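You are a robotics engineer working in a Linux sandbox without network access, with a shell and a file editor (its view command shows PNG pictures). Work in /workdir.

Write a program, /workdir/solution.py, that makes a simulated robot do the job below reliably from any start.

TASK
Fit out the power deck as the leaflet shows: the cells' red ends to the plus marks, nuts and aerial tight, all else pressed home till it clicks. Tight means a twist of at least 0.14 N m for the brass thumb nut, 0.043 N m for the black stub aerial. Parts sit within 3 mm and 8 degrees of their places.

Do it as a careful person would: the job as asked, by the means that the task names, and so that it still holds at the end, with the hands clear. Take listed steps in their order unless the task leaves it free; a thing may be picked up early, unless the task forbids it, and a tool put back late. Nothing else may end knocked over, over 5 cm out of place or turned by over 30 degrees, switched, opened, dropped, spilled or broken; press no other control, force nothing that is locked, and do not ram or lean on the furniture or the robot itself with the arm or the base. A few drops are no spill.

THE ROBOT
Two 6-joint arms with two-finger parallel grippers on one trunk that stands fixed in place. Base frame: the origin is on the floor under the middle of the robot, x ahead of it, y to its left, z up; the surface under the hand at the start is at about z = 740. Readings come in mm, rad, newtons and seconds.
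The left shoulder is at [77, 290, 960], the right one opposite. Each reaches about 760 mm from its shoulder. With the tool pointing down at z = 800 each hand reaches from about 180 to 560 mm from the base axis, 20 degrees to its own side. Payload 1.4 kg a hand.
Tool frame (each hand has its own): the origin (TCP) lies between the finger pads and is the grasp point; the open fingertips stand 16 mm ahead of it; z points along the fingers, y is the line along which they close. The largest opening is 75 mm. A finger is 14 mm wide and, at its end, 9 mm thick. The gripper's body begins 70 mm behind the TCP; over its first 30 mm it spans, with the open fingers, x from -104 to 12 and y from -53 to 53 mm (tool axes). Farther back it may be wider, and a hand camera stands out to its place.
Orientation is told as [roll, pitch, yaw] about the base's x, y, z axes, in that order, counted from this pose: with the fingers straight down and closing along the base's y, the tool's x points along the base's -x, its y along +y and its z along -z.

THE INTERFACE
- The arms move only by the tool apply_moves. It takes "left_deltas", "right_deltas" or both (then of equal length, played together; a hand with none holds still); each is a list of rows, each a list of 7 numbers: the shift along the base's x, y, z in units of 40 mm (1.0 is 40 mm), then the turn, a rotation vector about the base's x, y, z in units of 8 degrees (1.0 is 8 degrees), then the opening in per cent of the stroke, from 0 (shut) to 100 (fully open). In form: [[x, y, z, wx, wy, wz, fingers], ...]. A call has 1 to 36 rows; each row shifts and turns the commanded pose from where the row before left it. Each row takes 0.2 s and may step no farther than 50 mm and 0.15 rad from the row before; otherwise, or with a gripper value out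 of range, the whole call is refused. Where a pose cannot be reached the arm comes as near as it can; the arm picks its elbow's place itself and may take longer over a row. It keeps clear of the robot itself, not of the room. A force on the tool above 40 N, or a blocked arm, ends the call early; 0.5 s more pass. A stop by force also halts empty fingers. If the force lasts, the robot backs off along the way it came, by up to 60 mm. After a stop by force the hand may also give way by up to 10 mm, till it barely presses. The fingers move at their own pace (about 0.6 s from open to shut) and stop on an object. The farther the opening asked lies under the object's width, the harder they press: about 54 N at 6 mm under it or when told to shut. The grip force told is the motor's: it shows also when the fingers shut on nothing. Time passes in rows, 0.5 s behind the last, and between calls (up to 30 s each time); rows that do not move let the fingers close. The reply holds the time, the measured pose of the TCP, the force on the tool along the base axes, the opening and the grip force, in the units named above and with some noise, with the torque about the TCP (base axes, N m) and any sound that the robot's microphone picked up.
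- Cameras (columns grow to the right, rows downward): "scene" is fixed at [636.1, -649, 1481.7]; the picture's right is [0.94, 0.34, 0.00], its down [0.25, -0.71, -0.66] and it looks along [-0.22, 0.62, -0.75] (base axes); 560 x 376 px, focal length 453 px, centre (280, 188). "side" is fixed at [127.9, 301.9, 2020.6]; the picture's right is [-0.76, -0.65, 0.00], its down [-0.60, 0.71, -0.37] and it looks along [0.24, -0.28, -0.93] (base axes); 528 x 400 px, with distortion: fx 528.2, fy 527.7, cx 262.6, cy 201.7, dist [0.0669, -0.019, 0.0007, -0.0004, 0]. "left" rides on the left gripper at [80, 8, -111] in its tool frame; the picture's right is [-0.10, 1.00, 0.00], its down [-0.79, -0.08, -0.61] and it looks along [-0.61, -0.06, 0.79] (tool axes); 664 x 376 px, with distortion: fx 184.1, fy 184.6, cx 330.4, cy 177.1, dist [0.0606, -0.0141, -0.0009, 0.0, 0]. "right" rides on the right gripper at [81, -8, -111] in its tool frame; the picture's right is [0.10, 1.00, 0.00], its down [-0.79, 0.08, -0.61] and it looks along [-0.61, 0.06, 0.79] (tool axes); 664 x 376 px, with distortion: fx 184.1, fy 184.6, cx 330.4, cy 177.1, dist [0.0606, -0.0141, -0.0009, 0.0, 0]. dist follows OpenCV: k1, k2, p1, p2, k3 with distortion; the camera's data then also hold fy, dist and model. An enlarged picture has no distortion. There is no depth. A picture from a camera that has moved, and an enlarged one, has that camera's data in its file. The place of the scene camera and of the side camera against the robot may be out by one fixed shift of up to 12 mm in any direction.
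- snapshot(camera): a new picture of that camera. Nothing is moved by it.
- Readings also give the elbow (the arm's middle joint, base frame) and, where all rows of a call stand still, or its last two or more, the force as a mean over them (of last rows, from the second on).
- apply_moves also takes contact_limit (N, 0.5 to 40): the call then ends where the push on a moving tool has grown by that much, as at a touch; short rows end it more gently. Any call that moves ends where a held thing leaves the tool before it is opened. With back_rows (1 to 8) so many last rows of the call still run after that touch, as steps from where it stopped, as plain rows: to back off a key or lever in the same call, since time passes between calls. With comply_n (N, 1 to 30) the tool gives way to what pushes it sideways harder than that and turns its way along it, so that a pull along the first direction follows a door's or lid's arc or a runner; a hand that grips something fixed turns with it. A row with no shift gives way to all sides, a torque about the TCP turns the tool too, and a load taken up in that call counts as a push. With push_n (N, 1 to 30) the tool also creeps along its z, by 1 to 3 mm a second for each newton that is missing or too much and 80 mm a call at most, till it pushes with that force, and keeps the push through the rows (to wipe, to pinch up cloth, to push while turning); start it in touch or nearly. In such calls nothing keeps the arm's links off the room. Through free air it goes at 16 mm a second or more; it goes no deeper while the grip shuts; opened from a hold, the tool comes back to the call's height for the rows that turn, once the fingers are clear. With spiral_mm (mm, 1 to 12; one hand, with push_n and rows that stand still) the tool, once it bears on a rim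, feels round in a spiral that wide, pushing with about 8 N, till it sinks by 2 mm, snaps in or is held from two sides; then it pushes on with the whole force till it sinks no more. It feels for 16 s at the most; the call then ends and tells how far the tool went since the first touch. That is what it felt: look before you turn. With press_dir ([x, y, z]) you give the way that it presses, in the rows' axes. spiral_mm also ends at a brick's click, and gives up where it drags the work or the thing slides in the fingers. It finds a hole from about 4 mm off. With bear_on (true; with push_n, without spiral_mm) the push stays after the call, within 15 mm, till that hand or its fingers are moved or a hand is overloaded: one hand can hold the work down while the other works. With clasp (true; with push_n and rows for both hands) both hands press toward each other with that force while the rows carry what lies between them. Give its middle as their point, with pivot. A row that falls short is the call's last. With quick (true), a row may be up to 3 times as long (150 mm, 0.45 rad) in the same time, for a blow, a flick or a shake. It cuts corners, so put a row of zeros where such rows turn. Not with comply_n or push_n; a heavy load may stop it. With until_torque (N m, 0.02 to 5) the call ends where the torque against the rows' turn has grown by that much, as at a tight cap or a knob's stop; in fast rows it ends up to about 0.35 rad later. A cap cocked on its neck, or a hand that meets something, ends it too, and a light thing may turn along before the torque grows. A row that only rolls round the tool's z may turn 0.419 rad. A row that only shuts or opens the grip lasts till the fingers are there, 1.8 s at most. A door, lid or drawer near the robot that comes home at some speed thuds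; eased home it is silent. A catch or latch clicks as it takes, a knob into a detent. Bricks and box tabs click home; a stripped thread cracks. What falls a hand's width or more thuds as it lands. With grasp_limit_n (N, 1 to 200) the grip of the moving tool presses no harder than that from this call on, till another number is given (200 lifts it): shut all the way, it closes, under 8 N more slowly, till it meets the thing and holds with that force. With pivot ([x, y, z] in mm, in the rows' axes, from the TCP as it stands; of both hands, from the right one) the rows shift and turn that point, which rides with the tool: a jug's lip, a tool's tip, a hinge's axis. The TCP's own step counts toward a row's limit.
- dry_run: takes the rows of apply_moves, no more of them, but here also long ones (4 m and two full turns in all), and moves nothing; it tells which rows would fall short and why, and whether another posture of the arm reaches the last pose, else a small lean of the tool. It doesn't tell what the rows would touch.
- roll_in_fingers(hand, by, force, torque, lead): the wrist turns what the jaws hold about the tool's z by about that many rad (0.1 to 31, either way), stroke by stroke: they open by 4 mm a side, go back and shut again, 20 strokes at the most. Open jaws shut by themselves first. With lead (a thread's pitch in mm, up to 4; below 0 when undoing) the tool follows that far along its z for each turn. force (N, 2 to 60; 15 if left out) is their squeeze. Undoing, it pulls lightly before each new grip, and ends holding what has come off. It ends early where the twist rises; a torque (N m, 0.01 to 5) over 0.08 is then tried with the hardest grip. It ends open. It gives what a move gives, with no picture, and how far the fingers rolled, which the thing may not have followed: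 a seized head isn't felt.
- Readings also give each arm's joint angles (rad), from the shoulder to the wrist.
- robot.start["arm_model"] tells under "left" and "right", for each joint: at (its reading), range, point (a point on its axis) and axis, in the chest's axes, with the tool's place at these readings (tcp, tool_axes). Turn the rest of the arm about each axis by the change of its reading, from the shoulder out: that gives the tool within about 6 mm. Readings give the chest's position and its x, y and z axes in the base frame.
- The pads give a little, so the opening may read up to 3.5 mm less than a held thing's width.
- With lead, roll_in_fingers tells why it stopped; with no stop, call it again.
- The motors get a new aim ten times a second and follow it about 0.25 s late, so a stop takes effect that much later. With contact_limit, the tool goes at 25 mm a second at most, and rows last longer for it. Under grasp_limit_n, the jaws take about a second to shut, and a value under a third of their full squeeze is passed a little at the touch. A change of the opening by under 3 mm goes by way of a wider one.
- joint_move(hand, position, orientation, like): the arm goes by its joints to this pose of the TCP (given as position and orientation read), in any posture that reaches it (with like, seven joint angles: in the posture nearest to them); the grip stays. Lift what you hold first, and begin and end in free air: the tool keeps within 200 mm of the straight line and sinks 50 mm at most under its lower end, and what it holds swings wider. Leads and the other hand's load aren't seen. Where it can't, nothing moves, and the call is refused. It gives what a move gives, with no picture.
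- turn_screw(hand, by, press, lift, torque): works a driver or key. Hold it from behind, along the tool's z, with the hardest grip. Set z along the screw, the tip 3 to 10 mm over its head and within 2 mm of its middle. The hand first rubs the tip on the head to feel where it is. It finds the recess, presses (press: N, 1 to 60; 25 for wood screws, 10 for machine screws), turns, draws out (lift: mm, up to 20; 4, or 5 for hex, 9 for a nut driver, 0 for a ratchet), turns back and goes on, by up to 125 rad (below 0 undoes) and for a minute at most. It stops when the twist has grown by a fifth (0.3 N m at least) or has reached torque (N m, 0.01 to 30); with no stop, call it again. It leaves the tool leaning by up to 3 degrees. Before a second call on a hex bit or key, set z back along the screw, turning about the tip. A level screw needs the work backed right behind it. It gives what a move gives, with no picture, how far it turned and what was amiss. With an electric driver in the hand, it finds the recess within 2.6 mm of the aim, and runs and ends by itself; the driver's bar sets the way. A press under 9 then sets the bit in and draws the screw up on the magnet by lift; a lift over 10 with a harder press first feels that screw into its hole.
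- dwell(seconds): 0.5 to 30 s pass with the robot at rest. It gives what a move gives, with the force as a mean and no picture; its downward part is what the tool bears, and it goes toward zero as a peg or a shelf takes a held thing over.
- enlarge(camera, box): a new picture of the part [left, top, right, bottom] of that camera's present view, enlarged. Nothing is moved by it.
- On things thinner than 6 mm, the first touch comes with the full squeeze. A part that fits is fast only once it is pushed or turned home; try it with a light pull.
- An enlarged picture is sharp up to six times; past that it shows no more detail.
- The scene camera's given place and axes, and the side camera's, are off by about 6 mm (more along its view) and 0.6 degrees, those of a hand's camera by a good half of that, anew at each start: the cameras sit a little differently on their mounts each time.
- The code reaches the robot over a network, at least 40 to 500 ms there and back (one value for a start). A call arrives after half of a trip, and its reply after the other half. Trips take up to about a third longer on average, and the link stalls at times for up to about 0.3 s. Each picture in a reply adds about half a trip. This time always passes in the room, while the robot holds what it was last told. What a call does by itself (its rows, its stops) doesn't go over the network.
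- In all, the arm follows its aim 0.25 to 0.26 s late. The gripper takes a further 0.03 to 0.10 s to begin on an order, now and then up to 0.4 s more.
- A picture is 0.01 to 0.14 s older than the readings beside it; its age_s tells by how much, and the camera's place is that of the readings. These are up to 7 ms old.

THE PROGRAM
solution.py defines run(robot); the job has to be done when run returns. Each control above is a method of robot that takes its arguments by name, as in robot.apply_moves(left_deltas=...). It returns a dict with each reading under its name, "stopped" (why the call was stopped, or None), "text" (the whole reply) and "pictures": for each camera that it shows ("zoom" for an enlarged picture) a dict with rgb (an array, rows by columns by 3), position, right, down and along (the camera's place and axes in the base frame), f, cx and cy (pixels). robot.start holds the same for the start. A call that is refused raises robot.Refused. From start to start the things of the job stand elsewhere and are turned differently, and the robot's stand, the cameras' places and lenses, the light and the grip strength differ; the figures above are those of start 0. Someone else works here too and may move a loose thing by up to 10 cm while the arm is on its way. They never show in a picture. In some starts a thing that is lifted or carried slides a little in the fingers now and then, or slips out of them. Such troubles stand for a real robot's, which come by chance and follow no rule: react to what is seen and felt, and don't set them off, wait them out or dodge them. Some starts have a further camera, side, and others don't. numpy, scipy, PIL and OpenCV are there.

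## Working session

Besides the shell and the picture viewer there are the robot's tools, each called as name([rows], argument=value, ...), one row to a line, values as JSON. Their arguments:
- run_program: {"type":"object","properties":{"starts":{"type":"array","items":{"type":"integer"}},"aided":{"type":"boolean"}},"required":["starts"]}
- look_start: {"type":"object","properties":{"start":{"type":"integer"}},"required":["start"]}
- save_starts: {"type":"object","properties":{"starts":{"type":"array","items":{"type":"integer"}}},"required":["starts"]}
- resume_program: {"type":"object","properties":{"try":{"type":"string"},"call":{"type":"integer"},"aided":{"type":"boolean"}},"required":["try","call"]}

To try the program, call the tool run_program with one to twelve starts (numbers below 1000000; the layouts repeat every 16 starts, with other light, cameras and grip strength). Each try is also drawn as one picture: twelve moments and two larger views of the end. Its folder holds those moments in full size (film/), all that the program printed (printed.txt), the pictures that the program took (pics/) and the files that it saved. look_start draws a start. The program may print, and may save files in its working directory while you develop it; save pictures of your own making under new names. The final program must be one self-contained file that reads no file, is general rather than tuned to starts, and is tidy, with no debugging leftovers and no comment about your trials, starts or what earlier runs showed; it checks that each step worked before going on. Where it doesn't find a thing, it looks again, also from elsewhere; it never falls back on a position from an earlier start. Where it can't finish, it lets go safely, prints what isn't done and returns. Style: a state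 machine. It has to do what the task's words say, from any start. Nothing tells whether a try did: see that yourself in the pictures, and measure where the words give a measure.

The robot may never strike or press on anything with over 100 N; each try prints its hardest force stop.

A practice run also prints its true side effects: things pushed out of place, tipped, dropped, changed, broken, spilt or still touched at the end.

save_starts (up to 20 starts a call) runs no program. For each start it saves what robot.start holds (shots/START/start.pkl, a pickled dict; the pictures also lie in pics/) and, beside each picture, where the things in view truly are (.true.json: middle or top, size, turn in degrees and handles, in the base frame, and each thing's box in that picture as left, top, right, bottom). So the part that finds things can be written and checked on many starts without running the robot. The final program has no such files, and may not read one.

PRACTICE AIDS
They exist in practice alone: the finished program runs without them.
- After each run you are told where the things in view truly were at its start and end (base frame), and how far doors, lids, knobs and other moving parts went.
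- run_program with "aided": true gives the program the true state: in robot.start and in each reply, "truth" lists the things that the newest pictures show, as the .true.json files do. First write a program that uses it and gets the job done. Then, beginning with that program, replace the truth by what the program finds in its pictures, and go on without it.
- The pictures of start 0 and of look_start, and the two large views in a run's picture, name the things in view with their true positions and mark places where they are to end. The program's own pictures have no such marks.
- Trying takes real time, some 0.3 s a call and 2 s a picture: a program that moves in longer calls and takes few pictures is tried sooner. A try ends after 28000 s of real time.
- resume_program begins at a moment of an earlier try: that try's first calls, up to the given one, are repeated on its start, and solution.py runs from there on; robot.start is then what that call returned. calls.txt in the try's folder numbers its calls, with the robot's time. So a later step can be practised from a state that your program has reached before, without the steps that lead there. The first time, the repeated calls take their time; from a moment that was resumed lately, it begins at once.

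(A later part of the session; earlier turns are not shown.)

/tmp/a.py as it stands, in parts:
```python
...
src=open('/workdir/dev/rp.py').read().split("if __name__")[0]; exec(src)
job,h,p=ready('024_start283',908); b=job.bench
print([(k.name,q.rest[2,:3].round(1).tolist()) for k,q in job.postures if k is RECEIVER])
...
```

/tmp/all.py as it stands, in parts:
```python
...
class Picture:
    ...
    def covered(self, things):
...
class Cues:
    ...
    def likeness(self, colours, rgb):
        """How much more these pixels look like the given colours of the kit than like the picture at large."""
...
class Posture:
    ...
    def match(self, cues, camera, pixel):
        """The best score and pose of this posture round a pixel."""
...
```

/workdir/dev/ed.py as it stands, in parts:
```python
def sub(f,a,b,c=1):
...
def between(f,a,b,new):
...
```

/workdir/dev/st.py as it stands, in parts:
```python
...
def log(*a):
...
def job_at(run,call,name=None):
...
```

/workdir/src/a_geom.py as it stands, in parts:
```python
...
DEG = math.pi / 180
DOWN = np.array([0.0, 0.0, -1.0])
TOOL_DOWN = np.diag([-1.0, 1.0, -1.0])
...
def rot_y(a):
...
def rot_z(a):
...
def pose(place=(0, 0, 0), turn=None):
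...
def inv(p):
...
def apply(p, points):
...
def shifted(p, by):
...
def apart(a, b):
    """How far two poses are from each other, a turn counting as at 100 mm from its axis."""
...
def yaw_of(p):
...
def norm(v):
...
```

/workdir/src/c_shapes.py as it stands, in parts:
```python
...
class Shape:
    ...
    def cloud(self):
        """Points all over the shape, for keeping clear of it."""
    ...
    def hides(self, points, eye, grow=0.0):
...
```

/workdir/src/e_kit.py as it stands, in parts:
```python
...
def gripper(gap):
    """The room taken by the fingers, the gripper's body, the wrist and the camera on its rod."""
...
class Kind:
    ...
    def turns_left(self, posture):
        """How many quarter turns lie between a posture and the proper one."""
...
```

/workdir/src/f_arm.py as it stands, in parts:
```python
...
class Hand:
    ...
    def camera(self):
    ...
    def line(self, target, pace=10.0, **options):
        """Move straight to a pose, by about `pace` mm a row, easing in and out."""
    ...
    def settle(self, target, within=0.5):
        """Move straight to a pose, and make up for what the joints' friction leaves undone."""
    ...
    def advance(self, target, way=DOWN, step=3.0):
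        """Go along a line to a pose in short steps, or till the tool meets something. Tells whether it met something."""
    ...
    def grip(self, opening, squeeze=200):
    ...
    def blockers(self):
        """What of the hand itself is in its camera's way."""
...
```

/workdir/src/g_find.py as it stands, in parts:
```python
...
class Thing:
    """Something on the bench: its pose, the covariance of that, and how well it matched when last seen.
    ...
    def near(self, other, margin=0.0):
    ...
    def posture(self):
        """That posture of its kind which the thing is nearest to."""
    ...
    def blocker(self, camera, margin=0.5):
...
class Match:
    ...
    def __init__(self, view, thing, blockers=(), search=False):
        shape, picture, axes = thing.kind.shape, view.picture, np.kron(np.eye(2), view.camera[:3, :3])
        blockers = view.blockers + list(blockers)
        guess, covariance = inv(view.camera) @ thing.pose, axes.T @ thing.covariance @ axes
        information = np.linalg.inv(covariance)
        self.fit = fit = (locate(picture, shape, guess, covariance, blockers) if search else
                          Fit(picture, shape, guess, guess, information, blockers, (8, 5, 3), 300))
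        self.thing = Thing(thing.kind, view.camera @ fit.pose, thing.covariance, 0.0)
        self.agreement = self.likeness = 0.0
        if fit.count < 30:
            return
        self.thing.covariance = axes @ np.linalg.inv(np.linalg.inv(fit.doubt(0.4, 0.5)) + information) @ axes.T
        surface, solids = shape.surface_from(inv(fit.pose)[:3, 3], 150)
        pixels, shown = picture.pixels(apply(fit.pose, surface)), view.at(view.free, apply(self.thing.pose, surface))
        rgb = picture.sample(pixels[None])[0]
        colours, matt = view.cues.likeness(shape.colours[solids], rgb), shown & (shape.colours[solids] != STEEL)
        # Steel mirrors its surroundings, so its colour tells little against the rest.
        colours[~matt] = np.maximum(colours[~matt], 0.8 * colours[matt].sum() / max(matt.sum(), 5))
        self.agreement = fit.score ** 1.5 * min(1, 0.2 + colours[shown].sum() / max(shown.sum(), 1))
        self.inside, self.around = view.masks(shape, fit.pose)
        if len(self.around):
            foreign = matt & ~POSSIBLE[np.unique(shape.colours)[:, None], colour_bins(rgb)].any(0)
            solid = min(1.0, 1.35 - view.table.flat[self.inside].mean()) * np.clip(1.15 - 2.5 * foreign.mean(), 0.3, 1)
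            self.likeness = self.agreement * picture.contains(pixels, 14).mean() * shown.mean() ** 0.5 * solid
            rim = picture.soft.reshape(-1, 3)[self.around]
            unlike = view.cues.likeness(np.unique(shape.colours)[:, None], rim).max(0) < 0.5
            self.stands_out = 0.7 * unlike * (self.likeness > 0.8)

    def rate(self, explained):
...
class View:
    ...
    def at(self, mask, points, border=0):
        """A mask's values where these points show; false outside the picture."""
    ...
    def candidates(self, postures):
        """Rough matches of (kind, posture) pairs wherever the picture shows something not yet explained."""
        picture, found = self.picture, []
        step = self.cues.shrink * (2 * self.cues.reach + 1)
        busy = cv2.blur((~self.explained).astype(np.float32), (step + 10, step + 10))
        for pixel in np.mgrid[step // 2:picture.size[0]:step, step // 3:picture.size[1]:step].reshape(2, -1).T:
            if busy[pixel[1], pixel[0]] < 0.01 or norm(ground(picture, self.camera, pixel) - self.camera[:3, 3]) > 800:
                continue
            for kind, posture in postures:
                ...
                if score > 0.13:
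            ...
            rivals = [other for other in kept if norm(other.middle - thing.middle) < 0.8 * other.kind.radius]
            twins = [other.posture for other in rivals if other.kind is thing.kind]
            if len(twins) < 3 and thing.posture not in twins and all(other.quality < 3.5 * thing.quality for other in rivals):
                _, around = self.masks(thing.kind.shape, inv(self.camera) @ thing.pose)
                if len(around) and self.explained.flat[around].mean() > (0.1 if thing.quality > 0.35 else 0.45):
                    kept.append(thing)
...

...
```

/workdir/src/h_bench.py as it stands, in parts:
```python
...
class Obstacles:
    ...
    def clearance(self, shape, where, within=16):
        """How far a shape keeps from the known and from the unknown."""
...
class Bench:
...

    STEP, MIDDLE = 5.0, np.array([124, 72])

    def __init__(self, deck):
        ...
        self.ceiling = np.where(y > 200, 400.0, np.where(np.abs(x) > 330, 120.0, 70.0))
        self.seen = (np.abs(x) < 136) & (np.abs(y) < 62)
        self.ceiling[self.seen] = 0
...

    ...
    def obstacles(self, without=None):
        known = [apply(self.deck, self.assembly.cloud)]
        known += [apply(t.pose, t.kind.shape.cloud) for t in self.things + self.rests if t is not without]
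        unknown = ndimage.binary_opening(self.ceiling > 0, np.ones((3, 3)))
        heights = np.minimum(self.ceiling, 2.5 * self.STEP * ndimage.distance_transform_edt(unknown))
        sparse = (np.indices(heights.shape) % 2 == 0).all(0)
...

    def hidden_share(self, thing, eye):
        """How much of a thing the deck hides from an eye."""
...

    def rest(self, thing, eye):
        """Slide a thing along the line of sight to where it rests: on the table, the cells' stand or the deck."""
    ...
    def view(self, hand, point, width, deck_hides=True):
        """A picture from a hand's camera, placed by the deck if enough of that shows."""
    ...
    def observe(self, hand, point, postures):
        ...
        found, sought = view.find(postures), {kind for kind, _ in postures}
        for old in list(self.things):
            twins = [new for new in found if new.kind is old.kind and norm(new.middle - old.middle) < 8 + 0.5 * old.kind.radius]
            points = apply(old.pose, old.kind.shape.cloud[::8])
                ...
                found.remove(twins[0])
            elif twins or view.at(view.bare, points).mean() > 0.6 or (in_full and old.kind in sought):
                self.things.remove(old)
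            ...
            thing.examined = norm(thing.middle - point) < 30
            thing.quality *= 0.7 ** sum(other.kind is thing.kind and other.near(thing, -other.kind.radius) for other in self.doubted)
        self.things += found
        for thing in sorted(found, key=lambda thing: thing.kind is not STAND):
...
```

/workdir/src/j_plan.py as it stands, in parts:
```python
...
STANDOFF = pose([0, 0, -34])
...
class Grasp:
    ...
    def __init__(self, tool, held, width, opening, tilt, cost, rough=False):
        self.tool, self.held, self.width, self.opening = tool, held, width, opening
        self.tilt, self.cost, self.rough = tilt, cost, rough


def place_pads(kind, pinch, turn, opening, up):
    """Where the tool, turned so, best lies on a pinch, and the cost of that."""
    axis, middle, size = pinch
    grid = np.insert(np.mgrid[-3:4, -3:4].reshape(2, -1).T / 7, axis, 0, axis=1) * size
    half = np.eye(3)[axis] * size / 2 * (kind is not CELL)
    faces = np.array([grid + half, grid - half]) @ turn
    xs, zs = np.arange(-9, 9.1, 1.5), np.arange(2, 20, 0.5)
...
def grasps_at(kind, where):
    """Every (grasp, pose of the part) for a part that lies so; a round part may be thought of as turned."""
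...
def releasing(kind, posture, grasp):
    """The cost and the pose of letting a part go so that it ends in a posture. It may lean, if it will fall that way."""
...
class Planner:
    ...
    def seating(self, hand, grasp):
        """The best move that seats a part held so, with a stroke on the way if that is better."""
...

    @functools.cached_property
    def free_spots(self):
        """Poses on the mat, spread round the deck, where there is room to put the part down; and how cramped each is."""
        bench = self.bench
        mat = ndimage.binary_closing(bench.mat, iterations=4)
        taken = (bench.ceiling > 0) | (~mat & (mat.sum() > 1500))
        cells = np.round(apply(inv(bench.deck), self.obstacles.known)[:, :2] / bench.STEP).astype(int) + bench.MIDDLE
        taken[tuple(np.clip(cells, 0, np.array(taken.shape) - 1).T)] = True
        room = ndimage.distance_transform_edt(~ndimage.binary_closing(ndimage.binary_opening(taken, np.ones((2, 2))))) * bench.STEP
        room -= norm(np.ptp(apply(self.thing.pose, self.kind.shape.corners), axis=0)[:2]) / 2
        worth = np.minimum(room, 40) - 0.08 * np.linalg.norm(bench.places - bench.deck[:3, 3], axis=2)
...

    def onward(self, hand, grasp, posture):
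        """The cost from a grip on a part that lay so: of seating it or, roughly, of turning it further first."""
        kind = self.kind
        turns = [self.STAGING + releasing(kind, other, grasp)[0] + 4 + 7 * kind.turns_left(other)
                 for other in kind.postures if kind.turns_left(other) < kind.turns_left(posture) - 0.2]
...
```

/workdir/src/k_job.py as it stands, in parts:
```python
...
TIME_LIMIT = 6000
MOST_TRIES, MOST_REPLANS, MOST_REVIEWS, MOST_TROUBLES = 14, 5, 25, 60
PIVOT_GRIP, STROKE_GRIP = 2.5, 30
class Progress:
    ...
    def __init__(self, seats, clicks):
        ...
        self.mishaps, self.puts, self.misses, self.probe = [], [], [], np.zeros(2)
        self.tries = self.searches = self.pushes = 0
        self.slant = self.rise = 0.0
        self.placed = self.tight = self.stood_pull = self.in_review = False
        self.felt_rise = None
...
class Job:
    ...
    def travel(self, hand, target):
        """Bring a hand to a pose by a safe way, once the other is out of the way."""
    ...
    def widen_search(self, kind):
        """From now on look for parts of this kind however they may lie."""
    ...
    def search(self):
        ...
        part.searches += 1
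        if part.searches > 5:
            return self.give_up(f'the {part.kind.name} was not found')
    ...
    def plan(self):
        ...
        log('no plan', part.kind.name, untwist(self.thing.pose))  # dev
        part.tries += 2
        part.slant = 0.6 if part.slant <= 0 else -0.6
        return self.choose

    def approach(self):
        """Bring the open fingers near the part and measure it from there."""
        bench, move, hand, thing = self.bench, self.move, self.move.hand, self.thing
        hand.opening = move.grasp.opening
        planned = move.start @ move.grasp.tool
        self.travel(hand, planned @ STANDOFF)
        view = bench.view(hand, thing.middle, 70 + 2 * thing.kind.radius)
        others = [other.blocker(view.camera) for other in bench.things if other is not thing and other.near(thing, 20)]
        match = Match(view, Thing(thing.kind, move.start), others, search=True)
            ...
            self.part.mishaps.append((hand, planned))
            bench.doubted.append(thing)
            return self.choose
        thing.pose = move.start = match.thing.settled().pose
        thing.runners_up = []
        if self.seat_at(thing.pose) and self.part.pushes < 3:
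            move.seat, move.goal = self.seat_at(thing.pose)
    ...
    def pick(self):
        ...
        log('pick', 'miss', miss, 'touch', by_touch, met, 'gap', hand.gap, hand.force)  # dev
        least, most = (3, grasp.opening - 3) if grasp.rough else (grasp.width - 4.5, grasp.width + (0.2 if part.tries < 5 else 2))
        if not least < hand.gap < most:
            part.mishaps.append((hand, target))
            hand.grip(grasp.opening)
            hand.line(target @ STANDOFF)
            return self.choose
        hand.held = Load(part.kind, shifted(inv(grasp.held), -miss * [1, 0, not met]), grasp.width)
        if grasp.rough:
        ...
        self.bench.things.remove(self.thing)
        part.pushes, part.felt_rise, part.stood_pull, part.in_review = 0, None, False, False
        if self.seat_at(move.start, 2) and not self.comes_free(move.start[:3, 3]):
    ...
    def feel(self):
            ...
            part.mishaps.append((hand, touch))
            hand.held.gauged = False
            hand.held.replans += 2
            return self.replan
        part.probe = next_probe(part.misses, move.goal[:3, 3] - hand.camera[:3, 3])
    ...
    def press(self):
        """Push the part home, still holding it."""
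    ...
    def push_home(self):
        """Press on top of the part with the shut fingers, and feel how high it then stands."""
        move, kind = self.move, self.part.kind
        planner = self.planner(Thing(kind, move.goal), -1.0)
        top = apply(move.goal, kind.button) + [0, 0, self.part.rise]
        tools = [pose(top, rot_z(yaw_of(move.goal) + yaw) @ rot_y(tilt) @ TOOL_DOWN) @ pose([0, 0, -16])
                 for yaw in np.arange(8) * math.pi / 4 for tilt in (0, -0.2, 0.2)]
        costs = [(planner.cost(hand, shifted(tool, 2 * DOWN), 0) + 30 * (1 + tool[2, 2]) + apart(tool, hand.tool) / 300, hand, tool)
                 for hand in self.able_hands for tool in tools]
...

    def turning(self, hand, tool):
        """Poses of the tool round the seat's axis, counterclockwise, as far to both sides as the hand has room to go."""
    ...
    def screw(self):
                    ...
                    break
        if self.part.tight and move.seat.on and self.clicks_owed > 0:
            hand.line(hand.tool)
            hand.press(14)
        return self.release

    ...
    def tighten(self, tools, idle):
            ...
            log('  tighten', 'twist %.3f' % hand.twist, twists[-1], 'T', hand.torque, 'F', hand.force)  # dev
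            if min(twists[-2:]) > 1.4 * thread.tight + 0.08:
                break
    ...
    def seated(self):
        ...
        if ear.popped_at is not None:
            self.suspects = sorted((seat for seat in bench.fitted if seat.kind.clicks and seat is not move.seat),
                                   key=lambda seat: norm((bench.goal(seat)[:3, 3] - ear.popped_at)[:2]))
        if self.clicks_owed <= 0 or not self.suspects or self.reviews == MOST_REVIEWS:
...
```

```bash
cd /workdir && export OPENBLAS_NUM_THREADS=1 && sed -i 's/b=job.bench$/b=job.bench; job.widen_search(RECEIVER)/' /tmp/a.py && python3 /tmp/a.py | grep -v "^driver\|^aerial\|^arming"; grep -n "class Fit" -A62 src/d_vision.py; grep -n "^def locate" -A26 src/d_vision.py
```

```text
[('receiver', [0.0, 0.0, 1.0]), ('receiver', [0.0, -1.0, 0.0]), ('receiver', [0.0, 1.0, 0.0]), ('receiver', [0.2, 0.0, -1.0]), ('receiver', [0.0, -0.6, -0.8]), ('receiver', [0.0, 0.6, -0.8])]
receiver [ 0.   0.6 -0.8] 0.54 | 0.72 73 | 0.72 73 [ 0.1  0.7 -0.7]
receiver [0. 1. 0.] 0.51 | 0.69 63 | 0.75 83 [0.1 1.  0. ]
receiver [ 0.  -0.6 -0.8] 0.49 | 0.73 76 | 0.74 72 [-0.  -0.5 -0.9]
receiver [ 0.   0.6 -0.8] 0.31 | 0.11 40 | 0.11 40 [ 0.   0.6 -0.8]
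receiver [ 0.  -0.6 -0.8] 0.26 | 0.21 57 | 0.21 57 [ 0.  -0.6 -0.8]
receiver [ 0.2  0.  -1. ] 0.23 | 0.18 43 | 0.18 43 [ 0.2  0.2 -1. ]
receiver [0. 1. 0.] 0.17 | 0.1 62 | 0.1 62 [-0.  1. -0.]
receiver [ 0. -1.  0.] 0.15 | 0.09 31 | 0.09 31 [ 0.1 -1.  -0.3]
[('receiver', np.float64(0.7497200975871285), array([0.1, 1. , 0. ]))]
109:class Fit:
110-    """A shape's pose in the camera's frame, drawn from `guess` to the picture's edges and held by a prior."""
111-
112-    def __init__(self, picture, shape, guess, prior, information, blockers=(), reaches=(8, 4, 3), most=900):
113-        self.pose, self.score, self.support, self.count, self.evidence = guess, 0.0, 0.0, 0, np.zeros((6, 6))
114-        for reach in reaches:
115-            self.outline = outline = Outline(picture, shape, self.pose, blockers, most)
116-            if len(outline) < 12:
117-                return
118-            _, pixels, normals = outline.project(self.pose)
119-            offsets, strength = edge_candidates(picture, pixels, normals, reach)
120-            targets = (pixels * normals).sum(1, keepdims=True) + offsets
121-            sure = strength ** 2 / (strength ** 2 + 5.0 ** 2)
122-            sure *= np.sqrt(strength / np.maximum(strength.max(1, keepdims=True), 1e-6))
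123-            for width in np.geomspace(reach * 0.6, max(0.9, reach * 0.2), 5):
124-                seen = apply(self.pose, outline.points)
125-                errors = targets - (picture.pixels(seen) * normals).sum(1, keepdims=True)
126-                belief = sure / (1 + (errors / width) ** 2) ** 2
127-                pick = belief.argmax(1)[:, None]
128-                error, belief = np.take_along_axis(errors, pick, 1)[:, 0], np.take_along_axis(belief, pick, 1)[:, 0]
129-                jacobian = edge_jacobian(picture, seen, normals, self.pose[:3, 3])
130-                noise = 0.6 ** 2 + (0.22 * picture.f / seen[:, 2]) ** 2
131-                weights = belief * outline.weight / noise
132-                # Glare and blur make a whole outline swell or shrink, which must not be taken for nearness.
133-                swell = weights * outline.is_outline
134-                weighted = jacobian.T * weights - np.outer(swell @ jacobian, swell) / (swell.sum() + 5 / noise.mean())
135-                self.evidence = weighted @ jacobian
136-                pull = weighted @ error + information @ difference(self.pose, prior)
137-                self.pose = moved(self.pose, np.linalg.solve(self.evidence + information, pull))
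138-        self.error, self.belief, self.count = error, belief, len(outline)
139-        matched = (np.abs(errors) < 1.5) & (strength > 3.0)
140-        self.score = float(np.average(matched.any(1), weights=outline.weight))
141-        self.support = outline.weight.sum() * (self.score - 0.4)
142-
143-    def doubt(self, shift, turn):
144-        """The covariance of what the picture alone says, with so much added for errors common to all its edges."""
145-        lever = motion_at(-self.pose[:3, :3] @ self.outline.points.mean(0))
146-        common = lever @ np.linalg.inv(spread(np.eye(4), shift, turn)) @ lever.T
147-        return np.linalg.inv(self.evidence + spread(np.eye(4), 100, 60)) + common
148-
149-
150-def colour_bins(rgb):
151-    return np.clip(rgb, 0, 255).astype(int) // 8 @ [1024, 32, 1]
152-
153-
154-def colour_density(rgb, blur):
155-    counts = np.bincount(colour_bins(rgb).ravel(), minlength=32 ** 3).reshape(32, 32, 32)
156-    return ndimage.gaussian_filter(counts / counts.sum(), blur).ravel().astype(np.float32)
157-
158-
159-def appearances(colour, metal, glare=0.2, glare_level=50):
160-    """How likely a surface is to show in each colour, given shade, a share of glare and the camera's cast."""
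161-    chance, n = np.random.default_rng(0), 40000
162-    shade = np.exp(chance.normal(-0.2, 0.65, (n, 1)) if metal else chance.normal(0, 0.42, (n, 1)))
163-    sheen = chance.exponential(np.where(chance.random((n, 1)) < (0.5 if metal else glare), glare_level, 4))
164-    return colour_density((np.array(colour) * shade + sheen) * chance.normal(1, 0.07, (n, 3)), 0.8)
165-
166-
167-APPEARANCES = np.array([appearances(colour, k in (BRASS, STEEL)) for k, colour in enumerate(PALETTE)])
168-POSSIBLE = (APPEARANCES > 2e-5) | (np.array([appearances(colour, False, 1.0, 90) for colour in PALETTE]) > 1e-5)
169-
170-
171-def disc(radius):
259:def locate(picture, shape, guess, covariance, blockers=(), good=0.75):
260-    """Fit a shape whose pose in the camera's frame is known to within a covariance, searching till the fit is good."""
261-    outline, information = Outline(picture, shape, guess, blockers, most=200), np.linalg.inv(covariance)
262-    doubt, chance, fits = 0.0, np.random.default_rng(0), []
263-    if len(outline) >= 12:
264-        seen, _, normals = outline.project(guess)
265-        jacobian = edge_jacobian(picture, seen, normals, guess[:3, 3])
266-        doubt = math.sqrt(np.percentile((jacobian @ covariance * jacobian).sum(1), 80))
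267-    if doubt <= 3:
268-        return Fit(picture, shape, guess, guess, information, blockers, (8, 5, 3))
269-    best, middle = None, outline.points.mean(0)
270-    for scale in (1.3, 0.7, 2.0, 0.7):
271-        about = best.pose if scale < 1 else guess
272-        starts = [about]
273-        for change in chance.multivariate_normal(np.zeros(6), scale ** 2 * covariance, 40 if doubt > 9 else 12):
274-            other = moved(about, change)
275-            starts.append(swung(picture, other, picture.pixels(apply(about, middle)) - picture.pixels(apply(other, middle))))
276-        starts = search(picture, shape, starts, min(2.7 * scale * doubt, 150), blockers, keep=4, shrink=3 if doubt > 9 else 2)
277-        fits += [Fit(picture, shape, start, guess, information, blockers, (14, 9, 6, 4, 3)) for start in starts or [guess]]
278-        best = max(fits, key=lambda fit: fit.support)
279-        if best.score > good:
280-            break
281-    return best
282-
283-
284-def white_balance(picture, shape, where):
285-    """Gains that take the camera's colour cast off the cream parts of a shape."""
```

```bash
cd /workdir && export OPENBLAS_NUM_THREADS=1 && python3 dev/sum.py 024_start259 024_start264 024_start273 024_start320 024_start345 024_start354 024_start358 024_start365 2>&1 | grep -vE "^ [0-9]+ [a-z]+ [LR][0-9]+\([0-3]\.[0-9]\) (@ [0-9]+:snap|[0-9]+:snap @) [0-9]+:=0\.[5-9][0-9]*/-?[01]\.[0-9]/T o $" | cut -c1-260
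```

```text
--- 024_start259 o*30 
 117 boar L8(0.7) @ 143:=0.63/0.2/F o 
 147 nut R30(4.4)> T:pped on purpo o*2 
 165 nut L120(13.9)> o 
 189 nut R15(5.5)> o 
 215 nut R0(0.4) 
 217 nut R0(0.4) 230:LEFT T:art slipped o o*2 
 235 nut L0(0.4) @ 279:=0.6/5.2/F s*10 t*3 333:=0.64/-0.6/T o 
 337 nut R98(11.2)> o 
 359 nut L22(5.2)> o 
 381 nut R0(0.4) o 
 387 nut R0(0.7) @ 426:=0.62/4.2/F s*9 t*6 478:=0.74/0.1/T o 
 648 driv R0(0.1) 
 650 driv R0(0.3) 660:LEFT T:art slipped o o*2 
 695 fuse R41(4.0) 711:P @ 742:snap 746:=0.69/1.5/T o 
 748 fuse R90(7.4)> o 
 771 fuse R41(4.0) 786:P @ 820:snap 824:=0.77/0.2/T o 
 827 rela L8(0.3) T:pped on purpo o*3 
 849 rela R75(11.4)> o 
 876 rela R41(5.1)> o 
 992 aeri R30(3.6)> o 
 1013 aeri R0(0.1) @ 1052:=0.79/2.6/F 1059:pop s*5 t*22 1109:=0.71/-0.9/T 1117:snap 1118:push 1121:=0.56/0.6/T
--- 024_start264 o*9 
 64 boar L0(0.5) @ 91:=0.7/0.1/F o 
 94 nut L0(0.6) T:pped on purpo o*2 
 110 nut L45(7.3)> o 
 126 nut L45(8.1)> o 
 153 nut L0(0.4) @ 192:=0.61/4.5/F s*9 235:LEFT s t*2 244:=0.77/-0.5/T o 
 247 nut L0(2.4) @ 288:=0.72/5.0/F s*10 t*5 346:=0.69/0.1/T o 
 563 fuse L90(6.9)> o 
 587 fuse L41(3.6) 603:P @ 638:snap 642:=0.8/0.8/T o 
 644 fuse L90(7.4)> o 
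 667 fuse L41(4.0) 682:P @ 712:snap 716:=0.78/1.9/T 732:push 735:=0.7/0.7/T o 
 738 rela R0(0.2) T:pped on purpo o*3 
 758 rela R98(10.9)> o 
 783 rela L41(5.0)> o 
 809 rela L128(13.8)> 
 851 rece L34(6.0) 873:snap @ 878:=0.66/-0.1/T o 
 911 aeri R0(0.1) @ 951:=0.8/1.5/F 960:pop s*5 t*20 1010:=0.76/-0.4/T 1016:snap 1019:push 1022:=0.54/0.8/T
--- 024_start273 o*9 
 65 boar L8(1.1) @ 90:=0.74/0.1/F o 
 93 nut L0(0.4) o 
 97 nut L0(0.4) @ 137:=0.64/4.6/F s*9 t*7 190:=0.64/-0.2/T o 
 193 nut L0(2.8) @ 235:=0.64/3.9/F s*10 t*2 288:=0.73/0.8/T o 
 292 cell R38(3.7) @ 321:snap 325:=0.36/0.6/T o 
 420 driv R0(0.1) T:pped on purpo o*2 
 436 driv R68(5.6)> 
 438 driv R60(5.3)> o 
 463 driv L15(8.9)> 
 465 driv L15(9.3)> o 
 488 driv L45(9.5)> o 
 578 fuse R98(7.3)> o 
 603 fuse L41(3.6) 617:P @ 651:snap 655:=0.82/0.1/T o 
 657 fuse L49(4.1) 671:P @ 710:snap 714:=0.81/0.8/T o 
 815 aeri R22(3.4)> T:pped on purpo o*2 
 833 aeri R112(11.8)> o 
 837 aeri R15(13.4)> o 
 854 aeri R112(12.2)> o 
 879 aeri R34(5.0)> o 
 902 aeri R0(0.1) 944:pop @ 951:=0.74/2.6/F s*5 t*3 991:=0.71/2.4/T 999:snap 1001:push 1004:=0.51/0.7/T
--- 024_start320 o*8 
 62 boar L22(2.6) @ 94:=0.65/0.2/F o 
 98 nut R41(4.6)> T:pped on purpo o*2 
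 116 nut R135(13.6)> 129:LEFT T:art slipped o o*2 
 134 nut R45(17.7)> o 
 155 nut L15(5.3)> o 
 182 nut R0(0.4) @ 225:=0.58/4.8/F s*9 t*4 275:=0.64/0.2/T o 
 278 nut R0(0.4) @ 313:=0.72/3.6/F s*9 t*5 364:=0.82/0.7/T o 
 500 driv R0(0.1) T:pped on purpo o*2 
 516 driv R98(5.3)> 
 518 driv R98(5.1)> o 
 528 driv R98(7.1)> o 
 542 driv R15(7.4)> o 
 565 driv R49(7.2)> o 
 612 driv R8(0.5) @ 636:snap 641:=0.83/0.6/T o*6 
 653 fuse R30(10.3)> o 
 679 fuse R41(4.0) 694:P @ 723:snap 727:=0.65/1.9/T 740:push 743:=0.77/-1.2/T o 
 745 fuse R90(7.4)> o 
 769 fuse R41(4.0) 785:P @ 819:snap 823:=0.85/1.1/T o 
 857 rece L0(5.1)> o 
 945 aeri R22(3.5)> o 
 967 aeri R0(0.1) 1001:pop @ 1010:=0.78/1.8/F s*5 t*16 1064:=0.78/-0.3/T 1072:snap 1073:push 1076:=0.54/1.4/T
--- 024_start345 o*8 
 63 boar L30(3.3) @ 94:=0.69/0.8/F o 
 97 nut R0(0.4) @ 132:=0.54/4.2/F s*9 t*5 183:=0.73/1.0/T o 
 186 nut R0(0.4) @ 223:=0.73/3.2/F s*9 266:LEFT s t*2 275:=0.8/0.8/T o 
 278 cell R22(3.4)> 
 351 clam R0(6.2) o 
 355 clam R8(0.7) @ 387:snap 391:=1.0/2.3/T 404:push 407:=0.96/1.5/T o 
 409 char R30(4.7)> o 
 460 driv R0(0.1) 481:snap @ 486:=0.9/2.0/T 501:push 504:=0.85/0.9/T o 
 538 fuse L90(7.1)> o 
 562 fuse R41(3.8) 578:P @ 612:snap 616:=0.77/1.0/T o 
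 618 fuse R41(4.0) T:pped on purpo o*2 
 638 fuse R41(4.3) 653:P @ 687:snap 691:=0.77/0.1/T o 
 693 rela R0(0.2) T:pped on purpo o*2 
 711 rela R15(13.1)> o 
 735 rela R34(4.7)> 
 738 rela R41(5.0)> o 
 853 aeri R0(0.1) @ 898:pop 902:=0.82/3.2/F s*5 t*2 941:=0.76/3.1/T 948:snap 949:push 952:=0.59/1.2/T
--- 024_start354 o*12 
 77 boar L8(1.2) @ 108:=0.68/-0.1/F o 
 111 nut L0(0.4) @ 147:=0.6/4.5/F s*10 t*3 200:=0.69/-1.8/T o 
 203 nut L0(3.0) @ 245:=0.6/4.0/F s*10 t*3 300:=0.75/0.1/T o 
 376 clam R30(8.0)> o 
 395 clam R45(8.6)> o 
 418 clam R15(1.1) 449:snap @ 455:pop 457:=0.98/0.9/F 464:snap 466:push 469:=0.96/0.5/T o 
 471 char R0(3.8)> o 
 582 fuse R90(7.6)> o 
 606 fuse L41(3.6) 621:LEFT T:art slipped o o*7 
 638 fuse R52(4.6) 657:r69 659:P 672:r100> o 
 683 fuse L41(3.8) 700:P @ 741:snap 745:=0.85/0.5/T o 
 747 fuse L90(7.4)> o 
 771 fuse L41(4.0) 787:P @ 819:snap 823:=0.83/1.2/T o 
 825 rela R0(0.2) @ 850:snap 854:=1.0/-0.4/T o 
 914 aeri R22(3.4)> o 
 936 aeri L0(0.1) 969:pop @ 977:=0.77/2.1/F s*5 t*4 1018:=0.78/-1.3/T 1025:snap 1027:push 1030:=0.55/1.3/T
--- 024_start358 o*8 
 60 boar L22(2.3) @ 88:=0.69/0.9/F o 
 91 nut R0(0.4) @ 128:=0.48/3.9/F s*10 t*3 181:=0.72/0.9/T o 
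 185 nut R0(0.6) @ 226:=0.6/3.7/F s*9 269:LEFT s t*2 278:=0.9/0.6/T o 
 360 clam R8(0.2) @ 393:snap 395:pop 397:=0.98/0.9/F 403:snap 405:push 408:=0.92/1.8/T o 
 500 fuse L98(7.6)> 507:pop o 
 523 fuse R41(4.0) 538:P 568:snap @ 573:=0.65/2.0/T 584:push 587:=0.73/0.5/T 599:push 602:=0.78/-0.8/F 608:snap 610:push 613:=0.95/1.7/T o 
 615 fuse R112(8.6)> o 
 640 fuse R41(4.1) 657:P @ 684:snap 688:=0.74/1.0/T o 
 690 rela R8(1.3) @ 713:snap 717:=0.98/2.2/T 728:push 731:=0.93/1.6/T o 
 734 rece L0(5.0)> o 
 812 aeri R0(0.1) @ 843:pop 847:=0.8/1.5/F s*5 t*16 897:=0.78/-1.1/T 903:snap 904:push 907:=0.58/1.2/T
--- 024_start365 o*12 
 75 boar L8(0.8) @ 101:=0.73/0.0/F o 
 104 nut L0(0.4) @ 140:=0.62/3.9/F s*9 t*5 191:=0.57/-0.5/T o 
 194 nut L0(1.8) @ 232:=0.65/4.3/F s*9 t*9 290:=0.68/0.9/T o 
 327 cell R15(5.5)> o 
 421 char R8(1.3) @ 455:=0.91/1.8/F 462:snap 463:push 466:=0.84/1.1/T o 
 522 fuse L75(8.0)> o 
 546 fuse L41(3.6) 561:P @ 593:snap 597:=0.68/1.0/T o 
 599 fuse L90(7.4)> o 
 622 fuse L41(4.0) 637:P @ 671:snap 675:=0.63/0.6/T o 
 784 aeri R0(0.5) @ 825:=0.78/1.0/F 833:pop s*5 t*11 874:=0.72/-0.9/T 881:snap 884:push 887:=0.52/2.2/T
```

```bash
cd /workdir && for s in 259 264 320 358 365 345; do echo == $s; awk '/plan aerial/{f=1} f' runs/024_start$s/dbg.txt | grep -E "stroke|tighten" | tail -28 | sed -E 's/ +/ /g' | awk '{ if ($2=="stroke") printf "S(%s T%s) ", $6, $10; else printf "%s/%s ", $4,$5 }' | tr -d ']'; echo; done; echo; for s in 259 264 365; do echo == nut $s; awk '/plan cell/{exit} 1' runs/024_start$s/dbg.txt | grep -E "stroke|tighten" | sed -E 's/ +/ /g' | awk '{ if ($2=="stroke") printf "S(%s) ", $6; else printf "%s/%s ", $4,$5 }'; echo; done
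```

```text
== 259
S(0.061 T-0.03) S(0.066 T0.03) S(0.109 T0.07) S(0.111 T0.05) S(0.200 T0.19) 0.183/0.12 0.192/0.15 0.138/0.06 0.103/0.1 0.144/0.1 0.144/0.09 0.156/0.12 0.190/0.14 0.149/0.08 0.215/0.16 0.224/0.13 0.202/0.14 0.155/0.09 0.198/0.11 0.156/0.11 0.220/0.15 0.172/0.07 0.180/0.11 0.230/0.16 0.169/0.11 0.236/0.17 0.267/0.16 
== 264
S(0.109 T-0.05) S(0.068 T0.02) S(0.026 T0.04) S(0.060 T0.) S(0.206 T0.19) 0.147/0.08 0.179/0.12 0.191/0.15 0.176/0.11 0.145/0.1 0.213/0.16 0.135/0.08 0.177/0.13 0.207/0.15 0.180/0.1 0.186/0.16 0.188/0.14 0.213/0.12 0.272/0.2 0.206/0.14 0.182/0.11 0.204/0.13 0.227/0.13 0.217/0.15 0.276/0.2 
== 320
S(0.086 T0.04) S(0.063 T0.06) S(0.022 T0.04) S(0.079 T0.01) S(0.187 T-0.04) 0.194/0.11 0.185/0.15 0.174/0.08 0.199/0.13 0.232/0.16 0.172/0.09 0.202/0.14 0.204/0.14 0.159/0.09 0.213/0.1 0.208/0.13 0.153/0.12 0.267/0.18 0.195/0.12 0.207/0.15 0.267/0.18 
== 358
S(0.093 T0.01) S(0.073 T0.02) S(0.069 T0.05) S(0.060 T0.02) S(0.200 T0.18) 0.116/0.07 0.192/0.13 0.164/0.08 0.165/0.12 0.202/0.13 0.190/0.09 0.154/0.12 0.248/0.15 0.157/0.08 0.217/0.16 0.144/0.08 0.195/0.11 0.203/0.11 0.147/0.1 0.199/0.15 0.206/0.15 
== 365
S(0.043 T-0.01) S(0.073 T0.) S(0.052 T0.01) S(0.020 T0.01) S(0.222 T0.12) 0.200/0.14 0.225/0.18 0.189/0.13 0.188/0.14 0.229/0.17 0.227/0.14 0.139/0.11 0.259/0.19 0.182/0.1 0.230/0.16 0.256/0.18 
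== 345
S(-0.029 T0.04) S(0.038 T-0.03) S(-0.000 T0.04) S(-0.016 T0.01) S(0.102 T-0.01) 0.125/0.15 0.139/0.15 

== nut 259
S(0.118) S(0.094) S(0.097) S(0.096) S(0.076) S(0.127) S(0.128) S(0.132) S(0.153) S(0.316) 0.237/0.15 0.377/0.28 0.490/0.36 S(0.069) S(0.098) S(0.142) S(0.102) S(0.064) S(0.114) S(0.020) S(0.102) S(0.262) 0.247/0.14 0.330/0.26 0.226/0.15 0.241/0.18 0.372/0.31 0.424/0.4 
== nut 264
S(0.073) S(0.013) S(-0.005) S(0.081) S(0.077) S(0.042) S(0.047) S(0.065) S(-0.017) S(0.000) 0.535/0.38 0.487/0.33 S(0.105) S(0.078) S(0.114) S(0.079) S(0.054) S(0.111) S(0.048) S(0.054) S(0.105) S(0.189) 0.325/0.24 0.222/0.13 0.321/0.23 0.397/0.36 0.482/0.44 
== nut 365
S(0.064) S(0.073) S(0.081) S(0.116) S(0.106) S(0.111) S(0.069) S(0.132) S(0.176) 0.302/0.18 0.226/0.13 0.301/0.19 0.389/0.3 0.403/0.34 S(0.080) S(0.075) S(0.078) S(0.095) S(0.123) S(0.160) S(0.116) S(0.070) S(0.201) 0.219/0.1 0.262/0.19 0.333/0.21 0.399/0.26 0.437/0.36 0.377/0.25 0.239/0.12 0.395/0.29 0.525/0.43 
```

```bash
cd /workdir && export OPENBLAS_NUM_THREADS=1 && cat > /tmp/e.py <<'E'
exec(open('/workdir/dev/ed.py').read())
G,H,J,K='src/g_find.py','src/h_bench.py','src/j_plan.py','src/k_job.py'
# finding
sub(G,"""            twins = [other.posture for other in rivals if other.kind is thing.kind]
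            if len(twins) < 3 and thing.posture not in twins and all(other.quality < 3.5 * thing.quality for other in rivals):
""","""            twins = [other.posture for other in rivals if other.kind is thing.kind]
            lead = 3.5 if len(twins) < 3 or thing.posture is thing.kind.at_rest else 1.4
            if thing.posture not in twins and all(other.quality < lead * thing.quality for other in rivals):
""")
sub(G,"""            unlike = view.cues.likeness(np.unique(shape.colours)[:, None], rim).max(0) < 0.5
            self.stands_out = 0.7 * unlike * (self.likeness > 0.8)
""","""            unlike = view.cues.likeness(np.setdiff1d(shape.colours, STEEL)[:, None], rim).max(0) < 0.5
            self.stands_out = (self.likeness - 0.1) * unlike * (self.likeness > 0.8)
""")
# bench
sub(H,"""        known += [apply(t.pose, t.kind.shape.cloud) for t in self.things + self.rests if t is not without]
""","""        known += [apply(t.pose, t.kind.shape.cloud) for t in self.things + self.rests
                  if t is not without and (t.quality > 0.5 or not self.over_deck(t))]
""")
between(H,"    def hidden_share(self","    def rest(self",'''    def over_deck(self, thing):
        return (np.abs(apply(inv(self.deck), thing.middle)[:2]) < self.DECK_SIZE / 2).all()

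    def screens(self, thing, eye):
        """The other things that lie close by a thing, or between it and an eye."""
        sight = np.linspace(thing.middle, eye, 12)[:-2]
        return [other for other in self.things if other is not thing and other.quality > 0.5
                and np.linalg.norm(sight - other.middle, axis=1).min() < other.kind.radius + thing.kind.radius]

    def hidden_share(self, thing, eye):
        """How much of a thing the deck and other things hide from an eye."""
        points = apply(thing.pose, thing.kind.shape.cloud[::len(thing.kind.shape.cloud) // 12])
        screens = [(self.assembly, self.deck)] + [(other.kind.shape, other.pose) for other in self.screens(thing, eye)]
        return np.any([shape.hides(apply(inv(where), points), apply(inv(where), eye), -1) for shape, where in screens], 0).mean()

''')
sub(H,"    STEP, MIDDLE = 5.0, np.array([124, 72])\n","    STEP, MIDDLE, DECK_SIZE = 5.0, np.array([124, 72]), np.array([272, 124])\n")
sub(H,"self.seen = (np.abs(x) < 136) & (np.abs(y) < 62)","self.seen = (np.abs(np.stack([x, y], -1)) < self.DECK_SIZE / 2).all(2)")
sub(H,"""        for old in list(self.things):
""","""        vacant = view.bare | ~(view.free | view.picture.covered(hand.blockers()))
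        for old in list(self.things):
""")
sub(H,"elif twins or view.at(view.bare, points).mean() > 0.6 or","elif twins or view.at(vacant, points).mean() > 0.6 * 1 or")
sub(H,"> 0.6 * 1 or","> 0.6 or")
sub(H,"""            thing.quality *= 0.7 ** sum(other.kind is thing.kind and other.near(thing, -other.kind.radius) for other in self.doubted)
""","""            doubts = sum(other.kind is thing.kind and other.near(thing, -other.kind.radius) for other in self.doubted)
            thing.quality *= 0.7 ** (doubts if thing.quality < 0.65 else doubts // 3)
""")
# planning
sub(J,"""    def onward(self, hand, grasp, posture):""",'''    @functools.cached_property
    def finishing(self):
        """The least cost of seating the part once it lies in its proper posture."""
        best = math.inf
        for (grasp, _), hand in itertools.product(grasps_at(self.kind, self.kind.at_rest.rest), self.hands):
            if grasp.cost < best:
                best = min(best, grasp.cost + self.seating(hand, grasp).cost)
        return best

    def onward(self, hand, grasp, posture):''')
sub(J,"releasing(kind, other, grasp)[0] + 4 + 7 * kind.turns_left(other)","releasing(kind, other, grasp)[0] + 3.5 + self.finishing + 7 * kind.turns_left(other)")
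# job
sub(K,"MOST_TRIES, MOST_REPLANS, MOST_REVIEWS, MOST_TROUBLES = 14, 5, 25, 60","MOST_TRIES, MOST_SEARCHES, MOST_REPLANS, MOST_REVIEWS, MOST_TROUBLES = 20, 6, 5, 25, 60")
sub(K,"if part.searches > 5:","if part.searches > MOST_SEARCHES:")
sub(K,"self.placed = self.tight = self.stood_pull = self.in_review = False","self.placed = self.tight = self.stood_pull = self.in_review = self.seen_twice = False")
sub(K,"""        part.tries += 2
        part.slant = 0.6 if part.slant <= 0 else -0.6
        return self.choose
""",'''        part.tries += 2
        return self.look_again

    def look_again(self):
        """Have a look at the part from another side, and allow for any way in which it may lie."""
        part = self.part
        part.slant, part.seen_twice = 0.6 if part.slant <= 0 else -0.6, True
        self.widen_search(part.kind)
        return self.choose
''')
sub(K,"others = [other.blocker(view.camera) for other in bench.things if other is not thing and other.near(thing, 20)]","others = [other.blocker(view.camera) for other in bench.screens(thing, view.camera[:3, 3])]")
sub(K,"""            bench.doubted.append(thing)
            return self.choose
""","""            bench.doubted.append(thing)
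            thing.quality *= 0.7
        if match.agreement < (0.35 if self.part.seen_twice else 0.6):
            return self.look_again
""")
sub(K,"""        least, most = (3, grasp.opening - 3) if grasp.rough else (grasp.width - 4.5, grasp.width + (0.2 if part.tries < 5 else 2))
        if not least < hand.gap < most:
            part.mishaps.append((hand, target))
            hand.grip(grasp.opening)
            hand.line(target @ STANDOFF)
            return self.choose
""","""        if not grasp.fits(hand.gap, strictly=move.seat is not None and part.misgrips < 2):
            part.mishaps.append((hand, target))
            part.misgrips += 1
            hand.grip(grasp.opening)
            hand.line(target @ STANDOFF)
            return self.look_again
""")
sub(K,"self.tries = self.searches = self.pushes = 0","self.tries = self.searches = self.misgrips = self.pushes = 0")
sub(K,"part.pushes, part.felt_rise, part.stood_pull, part.in_review = 0, None, False, False","part.pushes, part.misgrips, part.felt_rise = 0, 0, None\n        part.stood_pull = part.in_review = part.seen_twice = False")
sub(J,"""        self.tilt, self.cost, self.rough = tilt, cost, rough
""",'''        self.tilt, self.cost, self.rough = tilt, cost, rough

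    def fits(self, gap, strictly):
        """Whether the fingers, shut to this gap, can have hold of the part as meant. Their pads give a little."""
        if self.rough:
            return 3 < gap < self.opening - 3
        is_square = np.allclose(self.tool, self.held)
        return (-2.7 if strictly else -4.5) < gap - self.width < (0.2 if strictly and is_square else 2.5)
''')
sub(K,"""            hand.held.gauged = False
            hand.held.replans += 2
""","""            hand.held.replans = MOST_REPLANS
""")
sub(K,"""        move, kind = self.move, self.part.kind
        planner = self.planner(Thing(kind, move.goal), -1.0)
        top = apply(move.goal, kind.button) + [0, 0, self.part.rise]
""","""        move, part = self.move, self.part
        planner = self.planner(Thing(part.kind, move.goal), -1.0)
        top = apply(move.goal, part.kind.button) + [0, 0, part.rise]
""")
between(K,"        costs = [(planner.cost(hand, shifted(tool, 2 * DOWN), 0)","    def turning(self",'''        costs = [(planner.cost(hand, shifted(tool, 2 * DOWN), 0) + min(5, planner.cost(hand, tool, 8))
                  + 30 * (1 + tool[2, 2]) + apart(tool, hand.tool) / 300, hand, tool) for hand in self.able_hands for tool in tools]
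        cost, hand, tool = min(costs, key=lambda option: option[0])
        if cost == math.inf:
            return self.inspect
        log('  push pose', cost, planner.obstacles.clearance(gripper(0), tool)[0], tool[:3, 1])  # dev
        move.hand, hand.opening, clicks, pops = hand, 0, self.ear.clicks, self.ear.pops
        part.mishaps.append((hand, tool))
        self.travel(hand, shifted(tool, [0, 0, 12]))
        self.bench.view(hand, top, 110)
        hand.grip(0)
        hand.settle(shifted(tool, [0, 0, 4]), within=1.0)
        if hand.advance(shifted(tool, 8 * DOWN)):
            if self.ear.clicks == clicks:
                hand.press(23)
            hand.press(9)
        part.felt_rise = part.rise + hand.tool[2, 3] - tool[2, 3]
        log('  pushed', self.clicked, part.felt_rise, hand.force)  # dev
        hand.line(shifted(hand.tool, [0, 0, 14]))
        hand.grip(next((gap for gap in (34, 20, 8) if planner.obstacles.clearance(gripper(gap), hand.tool)[0] > 2), 0))
        if self.ear.pops > pops:
            part.in_review = part.stood_pull = False
        return self.inspect

''')
sub(K,"""        if self.part.tight and move.seat.on and self.clicks_owed > 0:
            hand.line(hand.tool)
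            hand.press(14)
""","")
sub(K,"min(twists[-2:]) > 1.4 * thread.tight + 0.08","min(twists[-2:]) > 1.7 * thread.tight + 0.045")
sub(K,"""            self.suspects = sorted((seat for seat in bench.fitted if seat.kind.clicks and seat is not move.seat),
""","""            self.suspects = sorted((seat for seat in bench.fitted if seat.kind.clicks and not (seat is move.seat and self.clicked)),
""")
E
python3 /tmp/e.py && cat src/i_move.py | head -70; cat > /tmp/b.py <<'E'
exec(open('/workdir/dev/st.py').read())
for run,call in (('024_start364',855),('024_start365',874),('024_start259',1109)):
    job=job_at(run,call,'push_home'); part=job.part; move=job.move
    planner=job.planner(Thing(part.kind,move.goal),-1.0); top=apply(move.goal,part.kind.button)
    out=[]
    for hand in job.able_hands:
      for yaw in np.arange(8)*math.pi/4:
        for tilt in (0,-.2,.2):
            tool=pose(top,rot_z(yaw_of(move.goal)+yaw)@rot_y(tilt)@TOOL_DOWN)@pose([0,0,-16])
            a=planner.cost(hand,shifted(tool,2*DOWN),0); b=min(5,planner.cost(hand,tool,8)); c=30*(1+tool[2,2])+apart(tool,hand.tool)/300
            if a<9: out.append((round(a+b+c,1),round(a+c,1),hand.side,round(yaw/DEG),tilt,round(planner.obstacles.clearance(gripper(0),tool)[0],1)))
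    print(sorted(out)[:5],'\n',sorted(out,key=lambda o:o[1])[:2])
E
python3 /tmp/b.py
```

```text
# ---------------------------------------------------------------------------
# Getting about: safe ways for a hand, and good places to look from
# ---------------------------------------------------------------------------

def lifted(hand, tool, rise, pull):
    """A pose raised and drawn in toward the arm's foot."""
    outward = np.r_[(tool[:3, 3] - hand.model.foot[:3, :3] @ hand.kinematics.foot)[:2], 0]
    return shifted(tool, [0, 0, rise] - unit(outward) * np.clip(norm(outward) - 330, 0, pull))


def room_at(hand, obstacles, shape, tool):
    """How far a hand keeps from everything, the table included."""
    return min(*obstacles.clearance(shape, tool), apply(tool, shape.corners)[:, 2].min() - TABLE_Z)


def closeness(hand, obstacles, shape, way, limit):
    """How much nearer than it should a hand comes to things along a way, summed till that passes a limit."""
    ends, tools = (hand.tool, way[-1]), [hand.model.tool(q, hand.sense) for q in [hand.q, *hand.path(way)[0]]]
    rooms, total = [room_at(hand, obstacles, shape, tool) for tool in ends], 0.0
    for before, after in zip(tools, tools[1:]):
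        length = apart(before, after) / 12
        for share in np.arange(math.ceil(length), 0, -1) / max(1, math.ceil(length)):
            tool = moved(before, difference(before, after) * share)
            wanted = min(15, *(room + 0.3 * apart(tool, end) - 1 for room, end in zip(rooms, ends)))
            room = room_at(hand, obstacles, shape, tool)
            total += (max(0, wanted - room) + 20 * max(0, min(wanted, 3) - room)) * length / math.ceil(length)
        total += 40 * (min(apart(after, end) for end in ends) > 30 and hand.model.margin(after) < 0)
        if total > limit:
            break
    return total


def route(hand, obstacles, target):
    """The poses by way of which a hand best gets to a target: it may rise, draw in, back off or pass its home pose."""
    start, shape, best = hand.tool, hand.bulk(), (math.inf, [target])
    for rise, pull, back, by_home in ((0, 0, 0, 0), (20, 0, 0, 0), (45, 0, 0, 0), (90, 0, 0, 0), (0, 0, 70, 0), (60, 60, 0, 0),
                                      (130, 130, 0, 0), (60, 0, 0, 1), (110, 110, 0, 1)):
        ends = [lifted(hand, tool @ pose([0, 0, -back]), np.clip(TABLE_Z + 90 + rise - tool[2, 3], 0, rise), pull)
                for tool in (start, target)]
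        way = [tool for tool, near in zip(ends, (start, target)) if norm(tool - near) > 5 and hand.model.margin(tool) > 0]
        way[len(way) // 2:len(way) // 2] = [hand.home] * by_home
        best = min(best, (closeness(hand, obstacles, shape, way + [target], best[0]), way + [target]), key=lambda option: option[0])
        if best[0] < 1:
            break
    log('route', hand.side, rise, pull, back, by_home, round(best[0]))  # dev
    return best[1]


def viewpoint(hand, obstacles, point, slant=0.0):
    """The tool's pose for a good look down at a point, and a measure of how coarse that look is."""
    foot, mount, options = hand.kinematics.foot, hand.model.mount, []
    backs = -60, 0, 60, 120, 200, 250, 300, 400
    for back, side, height, dip in itertools.product(backs, (0, -130, 130), (290, 370, 460), (12, 0, 24)):
        outward = unit(np.r_[(point - foot)[:2], 0])
        eye = point - outward * back + np.cross([0, 0, side], outward) + [0, 0, height]
        facing = rot_z(math.atan2(*(eye - foot)[1::-1]))
        ahead, _, below = (point - eye) @ facing
        turn = facing @ rot_y(-np.clip(math.atan2(ahead, -below) - dip * DEG, -25 * DEG, 50 * DEG)) @ rot_z(slant) @ TOOL_DOWN
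        x, _, z = (point - eye) @ turn
        off_middle = abs(math.atan2(-x, z) / DEG - 13)
        if off_middle < 10:
            coarseness = norm(point - eye) ** 2 / height - 1.2 * slant * side + 2 * off_middle
            options.append((coarseness, pose(eye - turn @ mount[:3, 3], turn)))
    for coarseness, tool in sorted(options, key=lambda option: option[0]):
        if hand.model.margin(tool) > 0.08 and room_at(hand, obstacles, gripper(12), tool) > 15:
            return coarseness, tool
    return math.inf, None

state (855, 'push_home', 'receiver')
[(np.float64(8.8), np.float64(3.8), 'left', 135, 0, np.float32(-0.2))] 
 [(np.float64(8.8), np.float64(3.8), 'left', 135, 0, np.float32(-0.2))]
state (874, 'push_home', 'receiver')
[(np.float64(0.4), np.float64(0.4), 'right', 180, 0, np.float64(3.6)), (np.float64(2.4), np.float64(1.6), 'right', 180, 0.2, np.float64(3.9)), (np.float64(7.7), np.float64(3.7), 'right', 225, 0.2, np.float32(0.2)), (np.float64(9.0), np.float64(4.0), 'right', 135, 0, np.float64(-0.4)), (np.float64(9.0), np.float64(4.0), 'right', 225, 0, np.float32(-0.2))] 
 [(np.float64(0.4), np.float64(0.4), 'right', 180, 0, np.float64(3.6)), (np.float64(2.4), np.float64(1.6), 'right', 180, 0.2, np.float64(3.9))]
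state (1109, 'push_home', 'receiver')
[(np.float64(0.8), np.float64(0.7), 'right', 180, 0, np.float64(3.6)), (np.float64(1.3), np.float64(1.3), 'right', 180, 0.2, np.float64(3.8)), (np.float64(9.1), np.float64(4.1), 'right', 135, 0, np.float64(-0.4)), (np.float64(9.4), np.float64(4.4), 'right', 225, 0, np.float32(-0.2)), (np.float64(10.4), np.float64(5.4), 'left', 135, 0, np.float64(-0.4))] 
 [(np.float64(0.8), np.float64(0.7), 'right', 180, 0, np.float64(3.6)), (np.float64(1.3), np.float64(1.3), 'right', 180, 0.2, np.float64(3.8))]
```

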